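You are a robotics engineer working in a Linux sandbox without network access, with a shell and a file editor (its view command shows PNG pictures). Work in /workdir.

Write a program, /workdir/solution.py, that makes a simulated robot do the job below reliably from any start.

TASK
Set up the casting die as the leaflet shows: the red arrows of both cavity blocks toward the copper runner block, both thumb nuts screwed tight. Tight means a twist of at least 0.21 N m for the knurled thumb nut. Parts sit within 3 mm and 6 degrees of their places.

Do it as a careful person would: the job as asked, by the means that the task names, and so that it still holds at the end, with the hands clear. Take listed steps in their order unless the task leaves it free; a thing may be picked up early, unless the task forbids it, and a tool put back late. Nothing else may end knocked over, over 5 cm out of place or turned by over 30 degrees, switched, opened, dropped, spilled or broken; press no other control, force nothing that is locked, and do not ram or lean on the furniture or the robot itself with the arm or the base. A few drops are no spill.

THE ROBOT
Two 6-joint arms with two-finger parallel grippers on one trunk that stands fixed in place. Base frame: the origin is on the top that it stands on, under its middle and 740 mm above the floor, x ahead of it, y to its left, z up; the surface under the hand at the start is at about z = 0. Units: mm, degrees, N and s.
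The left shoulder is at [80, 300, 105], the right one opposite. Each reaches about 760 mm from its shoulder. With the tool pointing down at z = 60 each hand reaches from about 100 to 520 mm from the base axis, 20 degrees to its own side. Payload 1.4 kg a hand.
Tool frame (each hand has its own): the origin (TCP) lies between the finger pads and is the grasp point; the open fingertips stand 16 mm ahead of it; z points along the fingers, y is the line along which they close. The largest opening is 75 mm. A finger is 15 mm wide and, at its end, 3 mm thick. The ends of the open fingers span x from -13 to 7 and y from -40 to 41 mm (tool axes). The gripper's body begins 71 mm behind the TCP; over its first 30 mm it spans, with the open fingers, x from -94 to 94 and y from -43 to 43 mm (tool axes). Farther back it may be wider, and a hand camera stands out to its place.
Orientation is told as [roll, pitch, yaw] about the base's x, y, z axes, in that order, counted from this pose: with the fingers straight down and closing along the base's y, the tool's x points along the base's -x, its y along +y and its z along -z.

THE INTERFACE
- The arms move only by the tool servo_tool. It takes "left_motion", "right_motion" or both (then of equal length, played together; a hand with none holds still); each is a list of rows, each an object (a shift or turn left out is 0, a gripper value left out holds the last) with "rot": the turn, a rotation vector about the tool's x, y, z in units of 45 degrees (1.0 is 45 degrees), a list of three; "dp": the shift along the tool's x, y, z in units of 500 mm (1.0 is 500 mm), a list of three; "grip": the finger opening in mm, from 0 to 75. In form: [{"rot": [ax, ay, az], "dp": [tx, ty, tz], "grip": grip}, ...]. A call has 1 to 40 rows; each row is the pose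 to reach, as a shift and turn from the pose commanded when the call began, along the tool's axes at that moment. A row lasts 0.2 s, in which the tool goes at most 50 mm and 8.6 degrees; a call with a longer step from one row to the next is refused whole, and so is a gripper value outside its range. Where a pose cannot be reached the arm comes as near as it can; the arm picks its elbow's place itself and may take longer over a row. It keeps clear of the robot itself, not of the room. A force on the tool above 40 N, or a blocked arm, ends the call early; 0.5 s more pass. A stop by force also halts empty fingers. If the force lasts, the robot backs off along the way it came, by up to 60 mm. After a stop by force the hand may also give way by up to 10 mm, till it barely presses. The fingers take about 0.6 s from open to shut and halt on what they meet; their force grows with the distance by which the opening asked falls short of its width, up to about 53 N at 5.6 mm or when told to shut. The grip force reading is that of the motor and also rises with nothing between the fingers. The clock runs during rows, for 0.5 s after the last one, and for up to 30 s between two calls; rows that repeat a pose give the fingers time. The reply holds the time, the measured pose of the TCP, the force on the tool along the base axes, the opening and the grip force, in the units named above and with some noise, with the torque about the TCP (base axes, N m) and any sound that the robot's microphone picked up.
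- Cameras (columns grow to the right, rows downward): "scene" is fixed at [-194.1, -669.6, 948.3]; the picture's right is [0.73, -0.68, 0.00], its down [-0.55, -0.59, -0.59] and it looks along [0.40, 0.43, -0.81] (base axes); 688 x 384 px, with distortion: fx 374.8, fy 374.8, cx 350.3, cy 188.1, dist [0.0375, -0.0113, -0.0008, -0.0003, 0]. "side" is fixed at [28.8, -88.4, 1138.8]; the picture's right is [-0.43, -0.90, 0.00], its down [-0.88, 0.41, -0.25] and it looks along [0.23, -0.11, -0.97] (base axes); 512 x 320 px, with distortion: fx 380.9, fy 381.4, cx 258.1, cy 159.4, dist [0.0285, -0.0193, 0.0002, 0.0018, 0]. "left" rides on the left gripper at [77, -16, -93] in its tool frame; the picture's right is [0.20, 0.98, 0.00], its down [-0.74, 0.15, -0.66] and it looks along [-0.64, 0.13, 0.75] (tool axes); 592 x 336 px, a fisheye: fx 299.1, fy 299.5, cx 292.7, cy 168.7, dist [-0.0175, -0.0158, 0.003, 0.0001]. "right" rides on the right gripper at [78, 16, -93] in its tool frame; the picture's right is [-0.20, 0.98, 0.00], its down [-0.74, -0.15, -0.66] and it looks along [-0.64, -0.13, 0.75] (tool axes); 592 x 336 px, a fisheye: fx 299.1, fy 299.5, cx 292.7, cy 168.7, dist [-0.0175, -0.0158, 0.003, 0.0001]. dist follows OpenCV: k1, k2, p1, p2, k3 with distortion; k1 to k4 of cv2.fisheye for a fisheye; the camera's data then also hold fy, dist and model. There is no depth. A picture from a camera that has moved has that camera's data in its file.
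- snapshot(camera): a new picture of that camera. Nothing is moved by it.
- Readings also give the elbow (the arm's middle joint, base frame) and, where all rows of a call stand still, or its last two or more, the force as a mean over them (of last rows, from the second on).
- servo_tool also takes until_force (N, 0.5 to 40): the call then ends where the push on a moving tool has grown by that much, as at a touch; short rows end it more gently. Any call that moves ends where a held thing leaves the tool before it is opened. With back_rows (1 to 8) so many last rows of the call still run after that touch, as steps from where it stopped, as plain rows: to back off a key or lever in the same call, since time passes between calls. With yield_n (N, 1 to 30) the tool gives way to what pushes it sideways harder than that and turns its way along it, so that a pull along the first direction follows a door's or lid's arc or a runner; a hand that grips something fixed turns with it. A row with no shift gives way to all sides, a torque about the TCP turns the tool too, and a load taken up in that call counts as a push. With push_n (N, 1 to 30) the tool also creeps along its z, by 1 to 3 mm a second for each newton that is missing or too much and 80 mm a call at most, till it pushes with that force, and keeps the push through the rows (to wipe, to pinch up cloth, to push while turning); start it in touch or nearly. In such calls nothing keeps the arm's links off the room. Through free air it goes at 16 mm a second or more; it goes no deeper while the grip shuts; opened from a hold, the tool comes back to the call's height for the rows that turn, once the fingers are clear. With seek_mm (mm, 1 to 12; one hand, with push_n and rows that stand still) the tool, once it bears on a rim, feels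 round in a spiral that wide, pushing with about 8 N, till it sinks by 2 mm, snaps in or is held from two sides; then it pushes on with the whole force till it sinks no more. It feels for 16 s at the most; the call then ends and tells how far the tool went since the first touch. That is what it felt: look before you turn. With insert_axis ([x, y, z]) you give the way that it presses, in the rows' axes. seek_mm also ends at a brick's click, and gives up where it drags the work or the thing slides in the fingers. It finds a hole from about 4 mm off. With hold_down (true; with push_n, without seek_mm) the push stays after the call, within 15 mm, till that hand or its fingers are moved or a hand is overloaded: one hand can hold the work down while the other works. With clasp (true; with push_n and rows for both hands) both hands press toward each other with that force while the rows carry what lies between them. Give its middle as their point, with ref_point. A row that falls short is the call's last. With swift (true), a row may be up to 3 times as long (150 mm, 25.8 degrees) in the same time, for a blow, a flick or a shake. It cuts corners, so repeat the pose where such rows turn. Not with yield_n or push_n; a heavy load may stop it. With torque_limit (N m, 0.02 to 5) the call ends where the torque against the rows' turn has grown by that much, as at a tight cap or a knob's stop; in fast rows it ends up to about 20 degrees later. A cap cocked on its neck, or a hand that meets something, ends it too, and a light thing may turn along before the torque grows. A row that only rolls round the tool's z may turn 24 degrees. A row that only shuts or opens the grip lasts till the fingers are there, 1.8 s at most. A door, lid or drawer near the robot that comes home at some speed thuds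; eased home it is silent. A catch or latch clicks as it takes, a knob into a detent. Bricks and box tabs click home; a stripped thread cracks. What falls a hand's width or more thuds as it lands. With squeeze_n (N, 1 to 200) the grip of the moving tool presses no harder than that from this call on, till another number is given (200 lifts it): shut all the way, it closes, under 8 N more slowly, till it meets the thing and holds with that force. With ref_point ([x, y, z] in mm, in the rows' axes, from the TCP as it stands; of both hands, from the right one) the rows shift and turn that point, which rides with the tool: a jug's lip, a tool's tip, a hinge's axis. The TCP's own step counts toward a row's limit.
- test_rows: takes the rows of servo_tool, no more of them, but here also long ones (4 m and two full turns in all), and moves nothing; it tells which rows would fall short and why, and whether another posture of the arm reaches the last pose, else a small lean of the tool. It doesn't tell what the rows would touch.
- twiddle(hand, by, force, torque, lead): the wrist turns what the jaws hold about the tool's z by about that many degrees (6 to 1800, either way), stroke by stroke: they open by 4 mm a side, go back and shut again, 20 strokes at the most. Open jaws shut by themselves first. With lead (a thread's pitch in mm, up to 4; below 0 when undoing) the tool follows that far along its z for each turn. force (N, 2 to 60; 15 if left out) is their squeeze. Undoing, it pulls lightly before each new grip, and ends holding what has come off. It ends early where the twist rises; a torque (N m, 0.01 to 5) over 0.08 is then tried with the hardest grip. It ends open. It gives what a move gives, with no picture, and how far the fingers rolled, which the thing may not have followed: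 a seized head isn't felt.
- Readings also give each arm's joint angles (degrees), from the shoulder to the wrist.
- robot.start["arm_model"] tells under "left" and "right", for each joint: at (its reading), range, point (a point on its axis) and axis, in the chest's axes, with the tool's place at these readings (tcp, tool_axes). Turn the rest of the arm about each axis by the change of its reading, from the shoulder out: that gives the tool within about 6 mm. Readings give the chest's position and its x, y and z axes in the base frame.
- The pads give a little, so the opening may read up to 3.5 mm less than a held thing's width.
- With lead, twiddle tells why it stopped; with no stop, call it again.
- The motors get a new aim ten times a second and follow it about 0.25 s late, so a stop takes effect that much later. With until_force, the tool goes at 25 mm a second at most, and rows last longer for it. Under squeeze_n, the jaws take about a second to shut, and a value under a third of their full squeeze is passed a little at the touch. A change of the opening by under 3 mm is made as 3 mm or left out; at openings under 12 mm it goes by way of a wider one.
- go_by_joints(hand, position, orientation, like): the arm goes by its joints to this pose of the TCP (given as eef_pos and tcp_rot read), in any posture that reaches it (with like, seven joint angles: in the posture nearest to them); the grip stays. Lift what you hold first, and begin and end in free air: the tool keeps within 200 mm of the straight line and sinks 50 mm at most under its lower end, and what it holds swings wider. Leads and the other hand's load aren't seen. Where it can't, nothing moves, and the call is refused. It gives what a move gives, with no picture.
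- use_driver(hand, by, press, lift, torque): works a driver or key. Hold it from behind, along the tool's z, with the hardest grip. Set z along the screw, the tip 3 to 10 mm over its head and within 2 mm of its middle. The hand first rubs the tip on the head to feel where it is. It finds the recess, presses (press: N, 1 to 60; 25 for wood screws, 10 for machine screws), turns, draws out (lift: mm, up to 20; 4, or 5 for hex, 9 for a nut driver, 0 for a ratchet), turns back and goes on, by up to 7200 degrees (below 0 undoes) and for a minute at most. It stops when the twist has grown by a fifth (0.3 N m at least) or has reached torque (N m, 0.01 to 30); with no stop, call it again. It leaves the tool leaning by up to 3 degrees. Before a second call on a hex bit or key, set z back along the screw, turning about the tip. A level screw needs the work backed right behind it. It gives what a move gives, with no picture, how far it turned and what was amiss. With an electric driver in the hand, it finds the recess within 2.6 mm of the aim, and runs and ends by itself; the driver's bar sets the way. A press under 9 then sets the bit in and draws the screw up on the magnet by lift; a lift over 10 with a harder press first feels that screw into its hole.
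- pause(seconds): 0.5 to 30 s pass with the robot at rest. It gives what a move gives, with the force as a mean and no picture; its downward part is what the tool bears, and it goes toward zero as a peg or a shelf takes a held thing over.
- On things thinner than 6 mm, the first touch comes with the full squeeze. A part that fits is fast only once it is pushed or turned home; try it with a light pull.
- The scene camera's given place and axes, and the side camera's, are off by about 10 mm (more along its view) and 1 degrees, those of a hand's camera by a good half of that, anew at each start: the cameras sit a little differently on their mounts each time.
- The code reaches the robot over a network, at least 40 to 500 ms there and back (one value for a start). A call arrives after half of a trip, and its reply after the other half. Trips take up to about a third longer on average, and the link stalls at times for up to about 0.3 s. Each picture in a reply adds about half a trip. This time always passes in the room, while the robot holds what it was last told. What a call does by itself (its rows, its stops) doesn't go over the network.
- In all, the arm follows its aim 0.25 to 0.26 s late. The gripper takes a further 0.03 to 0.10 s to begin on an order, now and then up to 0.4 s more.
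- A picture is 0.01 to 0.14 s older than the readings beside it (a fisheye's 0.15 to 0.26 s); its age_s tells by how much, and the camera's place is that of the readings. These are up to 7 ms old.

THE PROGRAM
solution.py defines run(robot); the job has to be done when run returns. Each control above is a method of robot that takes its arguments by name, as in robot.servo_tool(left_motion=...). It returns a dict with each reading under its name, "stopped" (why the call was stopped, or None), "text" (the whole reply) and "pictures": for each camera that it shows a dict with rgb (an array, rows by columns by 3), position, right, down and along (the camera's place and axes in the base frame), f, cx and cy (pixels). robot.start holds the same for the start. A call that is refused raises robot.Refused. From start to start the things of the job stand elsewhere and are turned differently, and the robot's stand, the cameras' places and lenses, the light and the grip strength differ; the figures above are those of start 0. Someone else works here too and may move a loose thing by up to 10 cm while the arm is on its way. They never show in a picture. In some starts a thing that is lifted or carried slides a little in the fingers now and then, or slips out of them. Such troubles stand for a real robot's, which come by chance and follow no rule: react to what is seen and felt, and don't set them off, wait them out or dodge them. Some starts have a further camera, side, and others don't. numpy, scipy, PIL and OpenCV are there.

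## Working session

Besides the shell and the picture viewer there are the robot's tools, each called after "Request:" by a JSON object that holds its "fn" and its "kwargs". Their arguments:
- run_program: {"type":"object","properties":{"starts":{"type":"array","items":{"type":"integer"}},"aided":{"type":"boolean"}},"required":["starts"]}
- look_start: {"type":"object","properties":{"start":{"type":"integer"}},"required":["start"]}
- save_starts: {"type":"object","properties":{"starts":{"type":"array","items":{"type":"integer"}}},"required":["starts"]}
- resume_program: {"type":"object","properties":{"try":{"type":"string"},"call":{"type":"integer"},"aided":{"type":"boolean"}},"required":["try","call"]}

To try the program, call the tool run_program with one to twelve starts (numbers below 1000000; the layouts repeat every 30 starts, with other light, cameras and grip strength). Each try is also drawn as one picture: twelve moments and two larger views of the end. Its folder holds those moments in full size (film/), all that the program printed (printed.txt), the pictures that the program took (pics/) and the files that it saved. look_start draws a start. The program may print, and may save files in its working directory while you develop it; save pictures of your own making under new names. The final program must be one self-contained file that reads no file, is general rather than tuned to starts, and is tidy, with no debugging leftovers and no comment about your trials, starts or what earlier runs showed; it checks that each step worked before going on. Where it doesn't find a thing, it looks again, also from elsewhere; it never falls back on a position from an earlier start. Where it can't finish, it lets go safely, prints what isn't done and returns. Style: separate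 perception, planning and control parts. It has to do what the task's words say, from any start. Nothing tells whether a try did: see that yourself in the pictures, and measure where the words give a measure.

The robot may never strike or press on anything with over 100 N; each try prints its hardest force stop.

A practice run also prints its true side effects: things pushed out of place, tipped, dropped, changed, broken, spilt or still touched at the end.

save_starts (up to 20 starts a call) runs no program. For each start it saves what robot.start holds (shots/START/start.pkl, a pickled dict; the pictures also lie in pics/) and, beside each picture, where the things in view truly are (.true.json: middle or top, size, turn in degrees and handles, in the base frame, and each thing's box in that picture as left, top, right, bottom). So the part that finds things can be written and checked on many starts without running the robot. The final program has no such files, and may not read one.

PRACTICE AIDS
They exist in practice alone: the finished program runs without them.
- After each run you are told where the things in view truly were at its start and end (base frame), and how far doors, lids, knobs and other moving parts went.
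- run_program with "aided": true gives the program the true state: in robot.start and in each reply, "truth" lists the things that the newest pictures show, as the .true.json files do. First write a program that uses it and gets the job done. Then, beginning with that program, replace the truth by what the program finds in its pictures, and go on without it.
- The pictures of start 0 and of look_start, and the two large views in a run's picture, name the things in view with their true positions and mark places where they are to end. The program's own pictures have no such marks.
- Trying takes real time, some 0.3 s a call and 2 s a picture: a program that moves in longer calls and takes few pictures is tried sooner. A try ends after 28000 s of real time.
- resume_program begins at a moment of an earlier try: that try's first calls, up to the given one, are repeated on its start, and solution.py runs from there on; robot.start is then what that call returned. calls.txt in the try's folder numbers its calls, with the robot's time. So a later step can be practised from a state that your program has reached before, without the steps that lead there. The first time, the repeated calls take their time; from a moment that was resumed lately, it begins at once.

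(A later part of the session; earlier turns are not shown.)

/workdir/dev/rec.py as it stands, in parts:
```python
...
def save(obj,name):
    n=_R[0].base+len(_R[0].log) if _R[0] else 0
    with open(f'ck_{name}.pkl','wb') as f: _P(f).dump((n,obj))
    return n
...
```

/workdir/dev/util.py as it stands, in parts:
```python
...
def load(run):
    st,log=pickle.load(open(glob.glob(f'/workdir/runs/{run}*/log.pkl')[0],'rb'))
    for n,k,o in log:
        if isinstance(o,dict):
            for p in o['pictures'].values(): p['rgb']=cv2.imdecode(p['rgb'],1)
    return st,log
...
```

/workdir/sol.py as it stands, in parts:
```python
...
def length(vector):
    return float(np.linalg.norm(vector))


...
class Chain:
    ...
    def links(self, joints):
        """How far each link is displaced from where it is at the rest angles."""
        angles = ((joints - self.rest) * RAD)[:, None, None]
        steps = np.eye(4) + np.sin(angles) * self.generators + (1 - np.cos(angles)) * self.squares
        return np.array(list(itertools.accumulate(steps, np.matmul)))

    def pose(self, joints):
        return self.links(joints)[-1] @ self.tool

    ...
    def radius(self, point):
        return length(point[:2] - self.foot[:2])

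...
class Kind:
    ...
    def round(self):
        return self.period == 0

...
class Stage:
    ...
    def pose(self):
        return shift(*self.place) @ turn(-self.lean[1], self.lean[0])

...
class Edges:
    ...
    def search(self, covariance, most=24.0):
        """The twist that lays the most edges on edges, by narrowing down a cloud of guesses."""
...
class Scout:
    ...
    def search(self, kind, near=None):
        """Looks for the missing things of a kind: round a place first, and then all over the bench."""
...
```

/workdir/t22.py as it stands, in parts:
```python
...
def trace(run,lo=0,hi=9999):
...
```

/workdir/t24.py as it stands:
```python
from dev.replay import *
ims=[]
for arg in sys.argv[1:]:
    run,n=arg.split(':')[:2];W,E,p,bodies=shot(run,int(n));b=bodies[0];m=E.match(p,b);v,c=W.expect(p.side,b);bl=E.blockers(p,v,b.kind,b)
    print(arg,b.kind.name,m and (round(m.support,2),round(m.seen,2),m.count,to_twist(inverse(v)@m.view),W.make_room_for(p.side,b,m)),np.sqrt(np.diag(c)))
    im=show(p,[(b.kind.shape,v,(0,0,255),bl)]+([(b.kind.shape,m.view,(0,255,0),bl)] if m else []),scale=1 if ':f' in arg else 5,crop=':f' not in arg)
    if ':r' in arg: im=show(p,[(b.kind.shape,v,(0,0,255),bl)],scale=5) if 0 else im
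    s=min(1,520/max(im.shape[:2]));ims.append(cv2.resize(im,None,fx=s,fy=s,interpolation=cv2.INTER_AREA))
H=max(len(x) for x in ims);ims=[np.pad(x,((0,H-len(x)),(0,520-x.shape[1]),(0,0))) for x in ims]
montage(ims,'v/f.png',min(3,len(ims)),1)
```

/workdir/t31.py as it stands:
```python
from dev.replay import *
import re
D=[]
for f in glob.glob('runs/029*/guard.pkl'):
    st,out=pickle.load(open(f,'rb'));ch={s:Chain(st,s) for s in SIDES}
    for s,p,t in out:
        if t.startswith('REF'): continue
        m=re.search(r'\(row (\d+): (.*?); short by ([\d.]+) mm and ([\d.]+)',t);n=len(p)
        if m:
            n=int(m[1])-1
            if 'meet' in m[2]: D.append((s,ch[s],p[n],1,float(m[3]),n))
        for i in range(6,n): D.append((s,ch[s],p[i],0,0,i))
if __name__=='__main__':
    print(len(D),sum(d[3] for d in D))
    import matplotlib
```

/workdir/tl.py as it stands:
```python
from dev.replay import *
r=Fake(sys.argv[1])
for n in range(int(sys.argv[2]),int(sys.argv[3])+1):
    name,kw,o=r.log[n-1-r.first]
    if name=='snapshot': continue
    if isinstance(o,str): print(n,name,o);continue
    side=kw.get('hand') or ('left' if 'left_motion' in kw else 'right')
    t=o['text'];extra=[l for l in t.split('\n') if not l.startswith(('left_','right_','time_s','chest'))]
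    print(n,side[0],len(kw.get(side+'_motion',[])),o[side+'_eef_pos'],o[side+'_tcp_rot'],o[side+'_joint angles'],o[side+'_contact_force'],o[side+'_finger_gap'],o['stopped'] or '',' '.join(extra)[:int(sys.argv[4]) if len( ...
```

View /workdir/v/f.png

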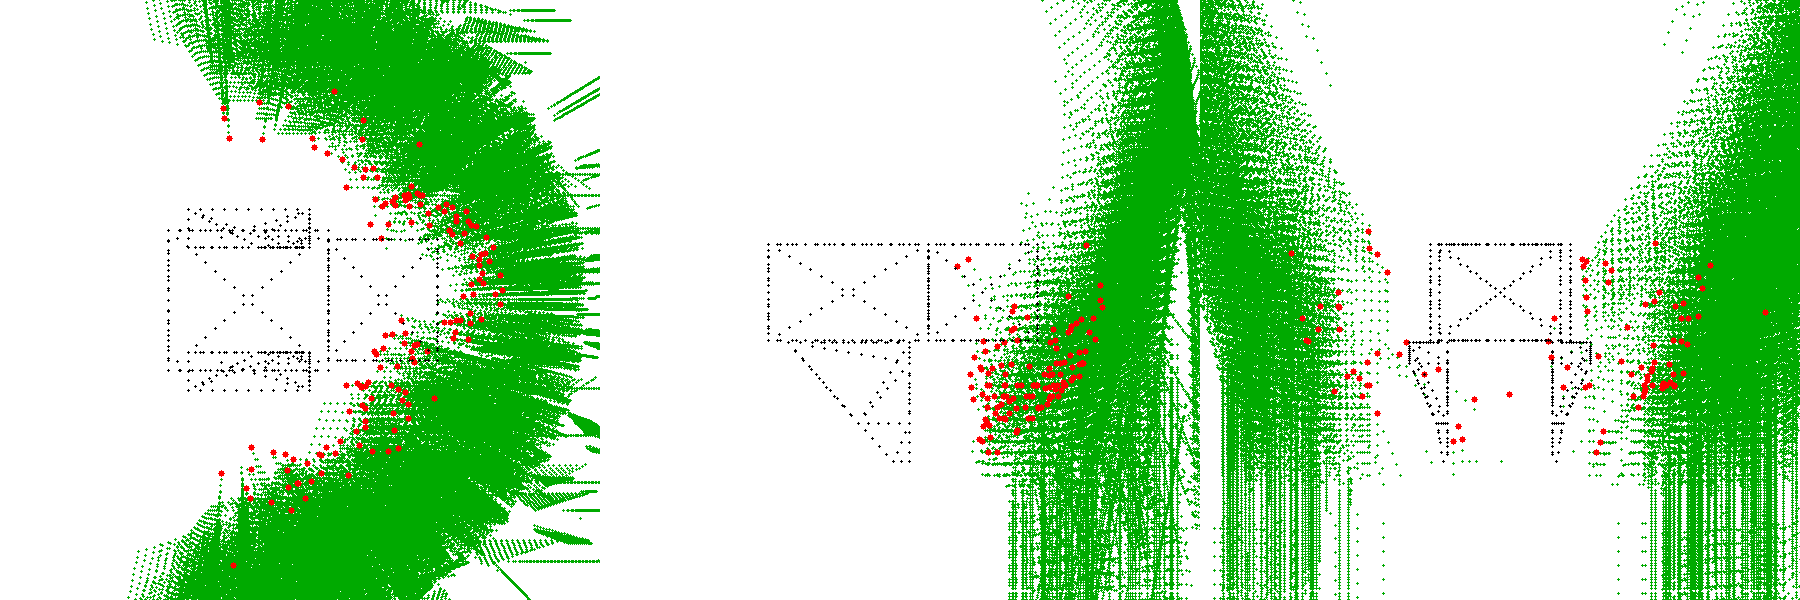

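```bash
cd /workdir && cat > t34.py <<'E'
from t31 import *
from scipy.optimize import least_squares
S=[d for d in D if (d[3] and d[5]>=14) or (not d[3] and d[5]>=13)]
# keep the blocked ones, and of the free ones every third and the last
keep=[i for i,d in enumerate(S) if d[3] or i%3==0 or i+1==len(S) or S[i+1][5]<d[5]]
S=[S[i] for i in keep]
T=np.array([c.pose(q) for s,c,q,*_ in S]);Y=np.array([d[3] for d in S]);SH=np.array([d[4] for d in S])
K=np.array([np.einsum("jab,jb->ja",c.links(q)[:,:3,:3],c.points)+c.links(q)[:,:3,3] for s,c,q,*_ in S]);FT=np.array([d[1].foot for d in S])
AX=np.array([c.links(q)[1][:3,:3]@c.axes[1] for s,c,q,*_ in S]);M=np.array([1 if d[0]=='left' else -1 for d in S])
def seg(p,a,b):
    a,b=np.broadcast_to(a,(len(p),3))[:,None],np.broadcast_to(b,(len(p),3))[:,None];d=b-a;t=np.clip(((p-a)*d).sum(-1)/(d*d).sum(-1),0,1);return np.linalg.norm(p-a-t[...,None]*d,axis=-1)
def clear(x,parts=False):
    ru,rs,ws,rf,rm,rm2,hm=x[:7];H=x[7:].reshape(-1,4);H=np.vstack([H,H*(1,-1,1,1)])
    p=np.einsum('nab,kb->nka',T[:,:3,:3],H[:,:3])+T[:,None,:3,3]
    d=np.stack([seg(p,K[:,1],K[:,2])-ru,seg(p,K[:,1]-AX*ws,K[:,1]+AX*ws)-rs,seg(p,FT,FT+(0,0,50))-rf,seg(p,np.zeros(3),np.array([0,0,hm]))-rm,seg(p,np.array([0,0,115.]),np.array([-70,0,400.]))-rm2],1)-H[:,3]
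    return d if parts else d.min((1,2))
def res(x):
    c=clear(x);return np.concatenate([np.where(Y,np.maximum(c+2,0)+.15*np.minimum(c+10,0),np.minimum(c+3,0)),(x-x0)*.03])
if __name__=='__main__':
  print(len(S));rng=np.random.default_rng(1);best=None
  for it in range(5):
    x0=np.array([30,40,15,40,60,35,60, 75,0,-95,30, 0,60,-90,30, 0,40,-10,10, 0,50,-50,20, 0,0,-150,40, -70,25,-90,25,30,30,-85,25],float);x0+=rng.normal(size=len(x0))*6*(it>0)
    r=least_squares(res,x0,loss='soft_l1',f_scale=3,max_nfev=40,diff_step=None,x_scale=10)
    c=clear(r.x);print(round(r.cost),np.percentile(c[Y==1],[5,50,90,97,100]),np.sort(c[Y==0])[[0,3,10,30,100]],flush=True)
    if not best or r.cost<best.cost: best=r
  x=best.x;print(x[:7]);print(x[7:].reshape(-1,4));d=clear(x,True)[Y==1];n=d.shape[2]//2
  idx=d.reshape(len(d),-1).argmin(1);print(np.bincount(idx//(2*n)*n+idx%n,minlength=5*n).reshape(5,n));np.save('v/guard.npy',x)
E
timeout 550 python3 t34.py
```

```text
4534
6245 [-19.07  -1.07  12.02  20.76  45.55] [-30.27 -27.11 -22.17 -14.64  -7.53]
6675 [-19.68  -1.4   13.98  20.47  41.05] [-24.85 -23.25 -19.13 -14.35  -7.49]
5660 [-15.86  -1.04  11.97  19.8   41.42] [-27.55 -23.42 -21.14 -13.12  -6.82]
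5460 [-16.18  -1.69  12.9   19.06  31.17] [-21.07 -18.85 -16.25 -13.02  -6.93]
6499 [-19.78  -1.1   11.95  20.97  43.83] [-29.65 -25.94 -21.35 -15.52  -8.12]
[39.13 39.35  0.13 66.17 36.95  8.96 52.63]
[[  97.11   14.52 -121.67    8.59]
 [ -27.96   45.65  -80.85   38.13]
 [  12.95   46.96  -26.37   18.94]
 [   3.61   69.28  -68.13   16.18]
 [  -2.29    7.01 -122.95   34.3 ]
 [ -52.6    33.49  -95.14   61.18]
 [   4.76   68.77  -56.27  -11.73]]
[[125   0  12  14   0   0   0]
 [  6   1  37  34   1  12   0]
 [ 11   0  15  22   0   3   0]
 [  1   0  10   8   0  10   0]
 [  8   0   0   0   1  14   0]]
```

```bash
cd /workdir && python3 tl.py 028_start0 82 89 130; sed -n 1,30p runs/028_start0/trace.txt | grep look | sed -n 4,14p; grep -B3 -A3 TROUBLE runs/028_start5/trace.txt runs/028_start1/trace.txt -h| cut -c1-130
```

```text
82 l 20 [278.1, -172.8, 78.9] [-14.7, -25.4, 9.0] [67.3, 41.0, 0.0, 61.1, 56.3, 110.0, 69.0] [2.0, -3.7, -3.9] 27.9  left joints allow a turn about the tool's z of: [190.0, -40.0]
84 l 9 [278.3, -172.5, 70.5] [-15.1, -25.4, 9.1] [67.2, 40.5, 0.0, 63.9, 53.7, 110.0, 69.0] [1.5, -2.9, -3.3] 27.9  left joints allow a turn about the tool's z of: [190.0, -40.0]
85 l 10 [280.1, -169.4, 64.1] [-14.5, -25.6, 9.1] [67.0, 40.5, 0.0, 65.3, 52.8, 110.2, 68.9] [-1.5, -1.5, -6.4] 27.9  left joints allow a turn about the tool's z of: [190.0, -40.0]
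86 l 14 [275.1, -171.9, 61.9] [-15.4, -29.0, 9.8] [68.8, 39.1, 0.0, 68.8, 49.4, 114.0, 69.7] [1.3, -1.7, -4.7] 27.9  left joints allow a turn about the tool's z of: [190.0, -40.0]
87 l 10 [276.3, -169.7, 60.3] [-15.4, -29.1, 10.0] [68.6, 38.7, 0.0, 69.8, 48.7, 114.0, 69.7] [-0.1, -1.2, -5.3] 27.9  left joints allow a turn about the tool's z of: [190.0, -40.0]
88 l 28 [273.6, -167.3, 62.1] [-4.8, -30.9, 4.3] [70.1, 47.9, 0.0, 52.1, 65.6, 118.1, 69.5] [-1.7, 0.6, -2.5] 27.9  left joints allow a turn about the tool's z of: [60.0, -40.0]
89 l 9 [276.6, -174.7, 87.3] [-7.8, -31.6, 6.0] [70.1, 47.8, 0.0, 47.0, 68.2, 118.1, 69.6] [-1.5, 5.9, -7.1] 27.9  left joints allow a turn about the tool's z of: [30.0, -40.0]
  59 look 2 / 2 0.68/0.94   gap 47.9 w 0.0
  63 look 5 / 5 0.70/0.58 0.82/0.68  [-8.8 7.2 48.3 0.2 1.4 -1.2] gap 27.9 w 5.0
  67 look 6 / 6 0.72/0.57 0.82/0.72  [-4.7 -1.7 14.6 -5.2 8.3 0.2] gap 27.9 w 4.4
  69 look 6 / 6 0.66/0.57 0.83/0.71  [-5.1 -1.8 19.1 -5.3 8.3 0.1] gap 27.9 w 4.0
  71 look 6 / 6 0.66/0.57 0.81/0.71  [-1.5 -1.6 18.6 -5.0 7.7 -0.0] gap 27.9 w 3.9
  79 look 6 / 6 0.70/0.56 0.80/0.72  [-1.3 3.6 15.6 5.6 7.4 0.0] gap 27.9 w 4.0
  81 look 6 / 6 0.62/0.57 0.80/0.72  [-1.5 2.8 16.5 5.4 7.6 0.1] gap 27.9 w 4.0
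  83 look 6 / 6 0.63/0.57 0.79/0.71  [-2.6 1.7 19.4 5.1 7.8 0.0] gap 27.9 w 4.0
  91 look 6 / 6 0.66/0.57 0.83/0.70  [0.8 -3.6 30.9 -3.0 -3.7 -0.1] gap 27.9 w 4.0
  93 look 6 / 6 0.67/0.57 0.83/0.76  [1.8 -1.2 18.3 -2.8 -4.8 -0.0] gap 27.9 w 4.0
  95 look 6 / 6 0.67/0.57 0.82/0.72  [0.7 -1.4 28.8 -3.1 -4.1 0.0] gap 27.9 w 4.0
  78 look 3 / 3 0.69/0.84  [0.6 0.5 -0.4 0.2 -0.0 -0.2] gap 37.8 w 0.0
78 TAKE cavity block right pitch 0 cost 7.1 seat [336.0 -484.2 -0.1]
  80 look 2 / 3 0.03/1.00 MISS  gap 69.8 w 0.0
80 TROUBLE the cavity block isn't where it was
  82 look 3 / 3    gap 74.8 w 0.0
  84 look 3 / 3    gap 74.8 w 0.0
  86 look 4 / 4    gap 74.8 w 0.0
86 TAKE cavity block right pitch 0 cost 7.3 seat [373.0 -430.6 -0.0]
  88 look 4 / 4 0.63/1.00   gap 69.8 w 0.0
88 TROUBLE the right arm can't reach a pose
88 TAKE cavity block right pitch 0 cost 7.3 seat [372.5 -430.6 -0.0]
  90 look 4 / 4 0.62/1.00   gap 69.8 w 0.0
  92 look 3 / 3 0.61/1.00   gap 69.8 w 0.0
--
558 TAKE thumb nut right pitch 0 cost 4.3 seat [157.6 -485.1 -0.0]
  560 look 2 / 2 0.51/1.00   gap 48.6 w 0.0
  562 look 1 / 2 0.50/1.00 MISS  gap 48.6 w 0.0
562 TROUBLE the thumb nut isn't where it was
  564 look 0 / 0    gap 74.6 w 0.0
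  566 look 1 / 1    gap 74.6 w 0.0
  568 look 1 / 1    gap 74.6 w 0.0
```

```bash
cd /workdir && python3 - <<'E'
import pickle,glob,json
st=pickle.load(open('shots/0/start.pkl','rb'));print(st['arm_model']['left']['range']);print(list(st.keys()))
for s in range(30):
    T={}
    for f in sorted(glob.glob(f'shots/{s}/pics/*true.json')):
        for t in json.load(open(f))['things']: T[(t['name'],tuple(t['centre']))]=t
    o=[(t['name'],t['centre'],t['yaw'],t['tilt']) for t in T.values() if t['tilt']>3 or (t['centre'][2]>t['size'][2]/2+3 and 'pillar' not in t['name'])]
    if o: print(s,len(T),o,[(t['centre'],t['yaw']) for t in T.values() if 'plate' in t['name']])
E
cat t15.py | head -30; cat t28.py; grep -h -A1 -E "look" runs/028*/trace.txt | head -0; python3 - <<'E'
import glob,re,collections,numpy as np
S=collections.defaultdict(list)
for f in glob.glob('/workdir/runs/028*/trace.txt'):
    k=None
    for l in open(f):
        if 'TAKE' in l: k=' '.join(l.split()[2:4])
        m=re.search(r'look \d+ / \d+ ([\d.]+)/([\d.]+)',l)
        if m and k: S[k].append(float(m[1]))
for k,v in S.items(): print(k,len(v),np.sort(v)[:5],np.median(v))
E
```

```text
[[-148.0, 173.0], [-88.0, 118.0], [0.0, 0.0], [2.0, 175.0], [-88.0, 88.0], [2.0, 178.0], [-118.0, 118.0]]
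['stopped', 'text', 'time_s', 'left_eef_pos', 'left_tcp_rot', 'left_contact_force', 'left_ft_torque', 'left_finger_gap', 'left_finger_force', 'left_joint angles', 'left_elbow', 'right_eef_pos', 'right_tcp_rot', 'right_contact_force', 'right_ft_torque', 'right_finger_gap', 'right_finger_force', 'right_joint angles', 'right_elbow', 'chest position', 'chest axes', 'pictures', 'arm_model']
3 16 [('sprue bush', [230.0, -653.0, 14.0], -17.0, 90), ('pouring cone', [189.0, -538.0, 19.0], 144.0, 4)] [([464.0, -191.0, 6.0], -88.0)]
4 16 [('pouring cone', [464.0, -279.0, 30.0], -109.0, 0)] [([436.0, -173.0, 6.0], -88.0)]
6 16 [('pouring cone', [404.0, -26.0, 30.0], -164.0, 0)] [([428.0, 95.0, 6.0], -107.0)]
8 16 [('sprue bush', [421.0, 203.0, 12.0], 86.0, 58)] [([454.0, 304.0, 6.0], -86.0)]
14 16 [('sprue bush', [120.0, -566.0, 14.0], 11.0, 90)] [([393.0, -239.0, 6.0], -97.0)]
18 16 [('sprue bush', [417.0, -292.0, 24.0], 7.0, 0)] [([398.0, -192.0, 6.0], -82.0)]
25 16 [('pouring cone', [416.0, 205.0, 30.0], -75.0, 0)] [([395.0, 253.0, 6.0], 86.0)]
29 16 [('pouring cone', [408.0, 128.0, 30.0], 145.0, 0)] [([403.0, 190.0, 6.0], 84.0)]
from t14 import *
NAME={'copper runner block':COPPER,'cavity block':CAVITY,'slot core':CORE,'cover block':COVER,'thick washer':WASHER,'guide pillar':PILLAR,'clamp plate':PLATE,'sprue bush':BUSH,'pouring cone':CONE,'knurled thumb nut':NUT,'die bolster':BOLSTER,'wooden pin stand':STAND}
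def compare(W,start):
    T=[(NAME[t['name']],np.array(t['centre']),t) for t in truth(start)]
    pairs=[]
    for k,c,t in T:
        bs=W.of_kind(k)
        if not bs: print('MISSING',k.name);continue
        b=min(bs,key=lambda b:length(apply(W.pose(b),k.middle)-c));pairs.append((b,c,t))
    A=np.array([apply(W.pose(b),b.kind.middle) for b,c,t in pairs]);B=np.array([c for b,c,t in pairs])
    from scipy.optimize import least_squares
    f=lambda x:(apply(flat(*x),A)-B)
    x=least_squares(lambda x:f(x)[:,:2].ravel(),np.zeros(3),loss='cauchy').x
    print('gauge',x,'rms',np.sqrt((f(x)**2).mean(0)),len(W.bodies))
    for (b,c,t),e in zip(pairs,f(x)):
        dy=wrap(yaw_of(W.pose(b))+x[2]-t['yaw'],b.kind.period) if b.kind.period else 0
        if length(e)>3 or abs(dy)>2.5 or abs(tilt_of(W.pose(b))-t['tilt'])>4: print('  OFF',b.kind.name,e,round(dy,1),round(tilt_of(W.pose(b))),t['tilt'])
if __name__=='__main__':
  ims=[]
  for run in sys.argv[1:]:
    W,E,P=pictures(run);print(run);t=time.time()
    E.take_landmarks(P)
    t1=time.time();E.take_loose(P,LOOSE);t2=time.time();E.take_pillars(P)
    B=Bench();votes={}
    for p in P:
        E.enter(p)
        for b in E.follow(p,W.bodies):
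            if b.kind is CAVITY: votes.setdefault(b,[]).append(int(E.arrows_ahead(p,b)))
        B.take(p,W)
    for b,v in votes.items():
from dev.replay import *
import time
r,job=at(sys.argv[1],sys.argv[2]);W=job.world
W.trunk=trunk_shape([c.foot for c in W.chains.values()])
for seats in job.steps:
    if any(not s.body for s in seats):
        t=time.time();m=job.planner.next_move([b for b in W.of_kind(seats[0].kind) if not b.fitted],[s for s in seats if not s.body])
        print(seats[0].kind.name,m and (m.side,round(180-tilt_of(m.grasp)),m.width,round(m.cost,1),bool(m.seat),m.goal[:3,3]),round(time.time()-t,1))
copper runner 64 [0.54 0.56 0.57 0.57 0.58] 0.68
cavity block 78 [0.03 0.52 0.55 0.56 0.58] 0.66
slot core 66 [0.48 0.5  0.53 0.53 0.53] 0.69
cover block 107 [0.56 0.57 0.57 0.58 0.58] 0.66
guide pillar 27 [0.49 0.5  0.54 0.54 0.55] 0.59
clamp plate 19 [0.74 0.76 0.78 0.78 0.8 ] 0.81
sprue bush 22 [0.59 0.63 0.63 0.63 0.64] 0.67
pouring cone 16 [0.52 0.53 0.55 0.56 0.58] 0.68
thick washer 36 [0.5  0.52 0.52 0.53 0.54] 0.62
thumb nut 96 [0.5  0.51 0.51 0.52 0.53] 0.67
```

```bash
cd /workdir && grep -h -B1 -A1 MISS runs/028_start0/trace.txt | cut -c1-110; python3 t24.py 028_start0:$(grep MISS runs/028_start0/trace.txt | awk '{print $1}' | head -1) 028_start1:562; python3 - <<'E'
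from t31 import *
B=[(q[2],length(c.pose(q)[:2,3]),c.radius(c.pose(q)[:3,3])) for s,c,q,y,sh,n in D if y and n>=14];B=np.array(B)
for m in (130,150,170,190): print(m,np.sort(B[B[:,1]>m,0])[:6])
print(np.sort(B[B[:,1]>170,2])[-6:])
E
```

```text
  attempt True [0.0 0.0]
  278 look 5 / 6 0.48/0.88 MISS [0.0 -0.0 0.0 -0.0 0.0 -0.0] gap 24.5 w 0.0
278 TAKE cover block right pitch 0 cost 7.1 seat [174.3 -314.5 -0.1]
028_start0:278 slot core (np.float64(0.49), 0.87, 106, array([ 0.41,  0.49,  0.01, -0.04,  0.  , -0.02]), True) [0.63 0.62 0.34 0.31 0.31 0.51]
028_start1:562 thumb nut (np.float64(0.57), 1.0, 74, array([ 0.43,  0.26,  0.01,  0.04, -0.08,  0.  ]), True) [0.26 0.42 0.22 0.14 0.13 6.19]
130 [108.39 125.89 126.25 126.32 127.02 127.02]
150 [127.02 127.81 127.99 128.33 128.44 128.65]
170 [127.81 127.99 128.33 128.44 129.   129.62]
190 [127.81 127.99 128.33 128.44 129.   129.62]
[184.29 192.58 194.71 209.03 213.63 214.92]
```

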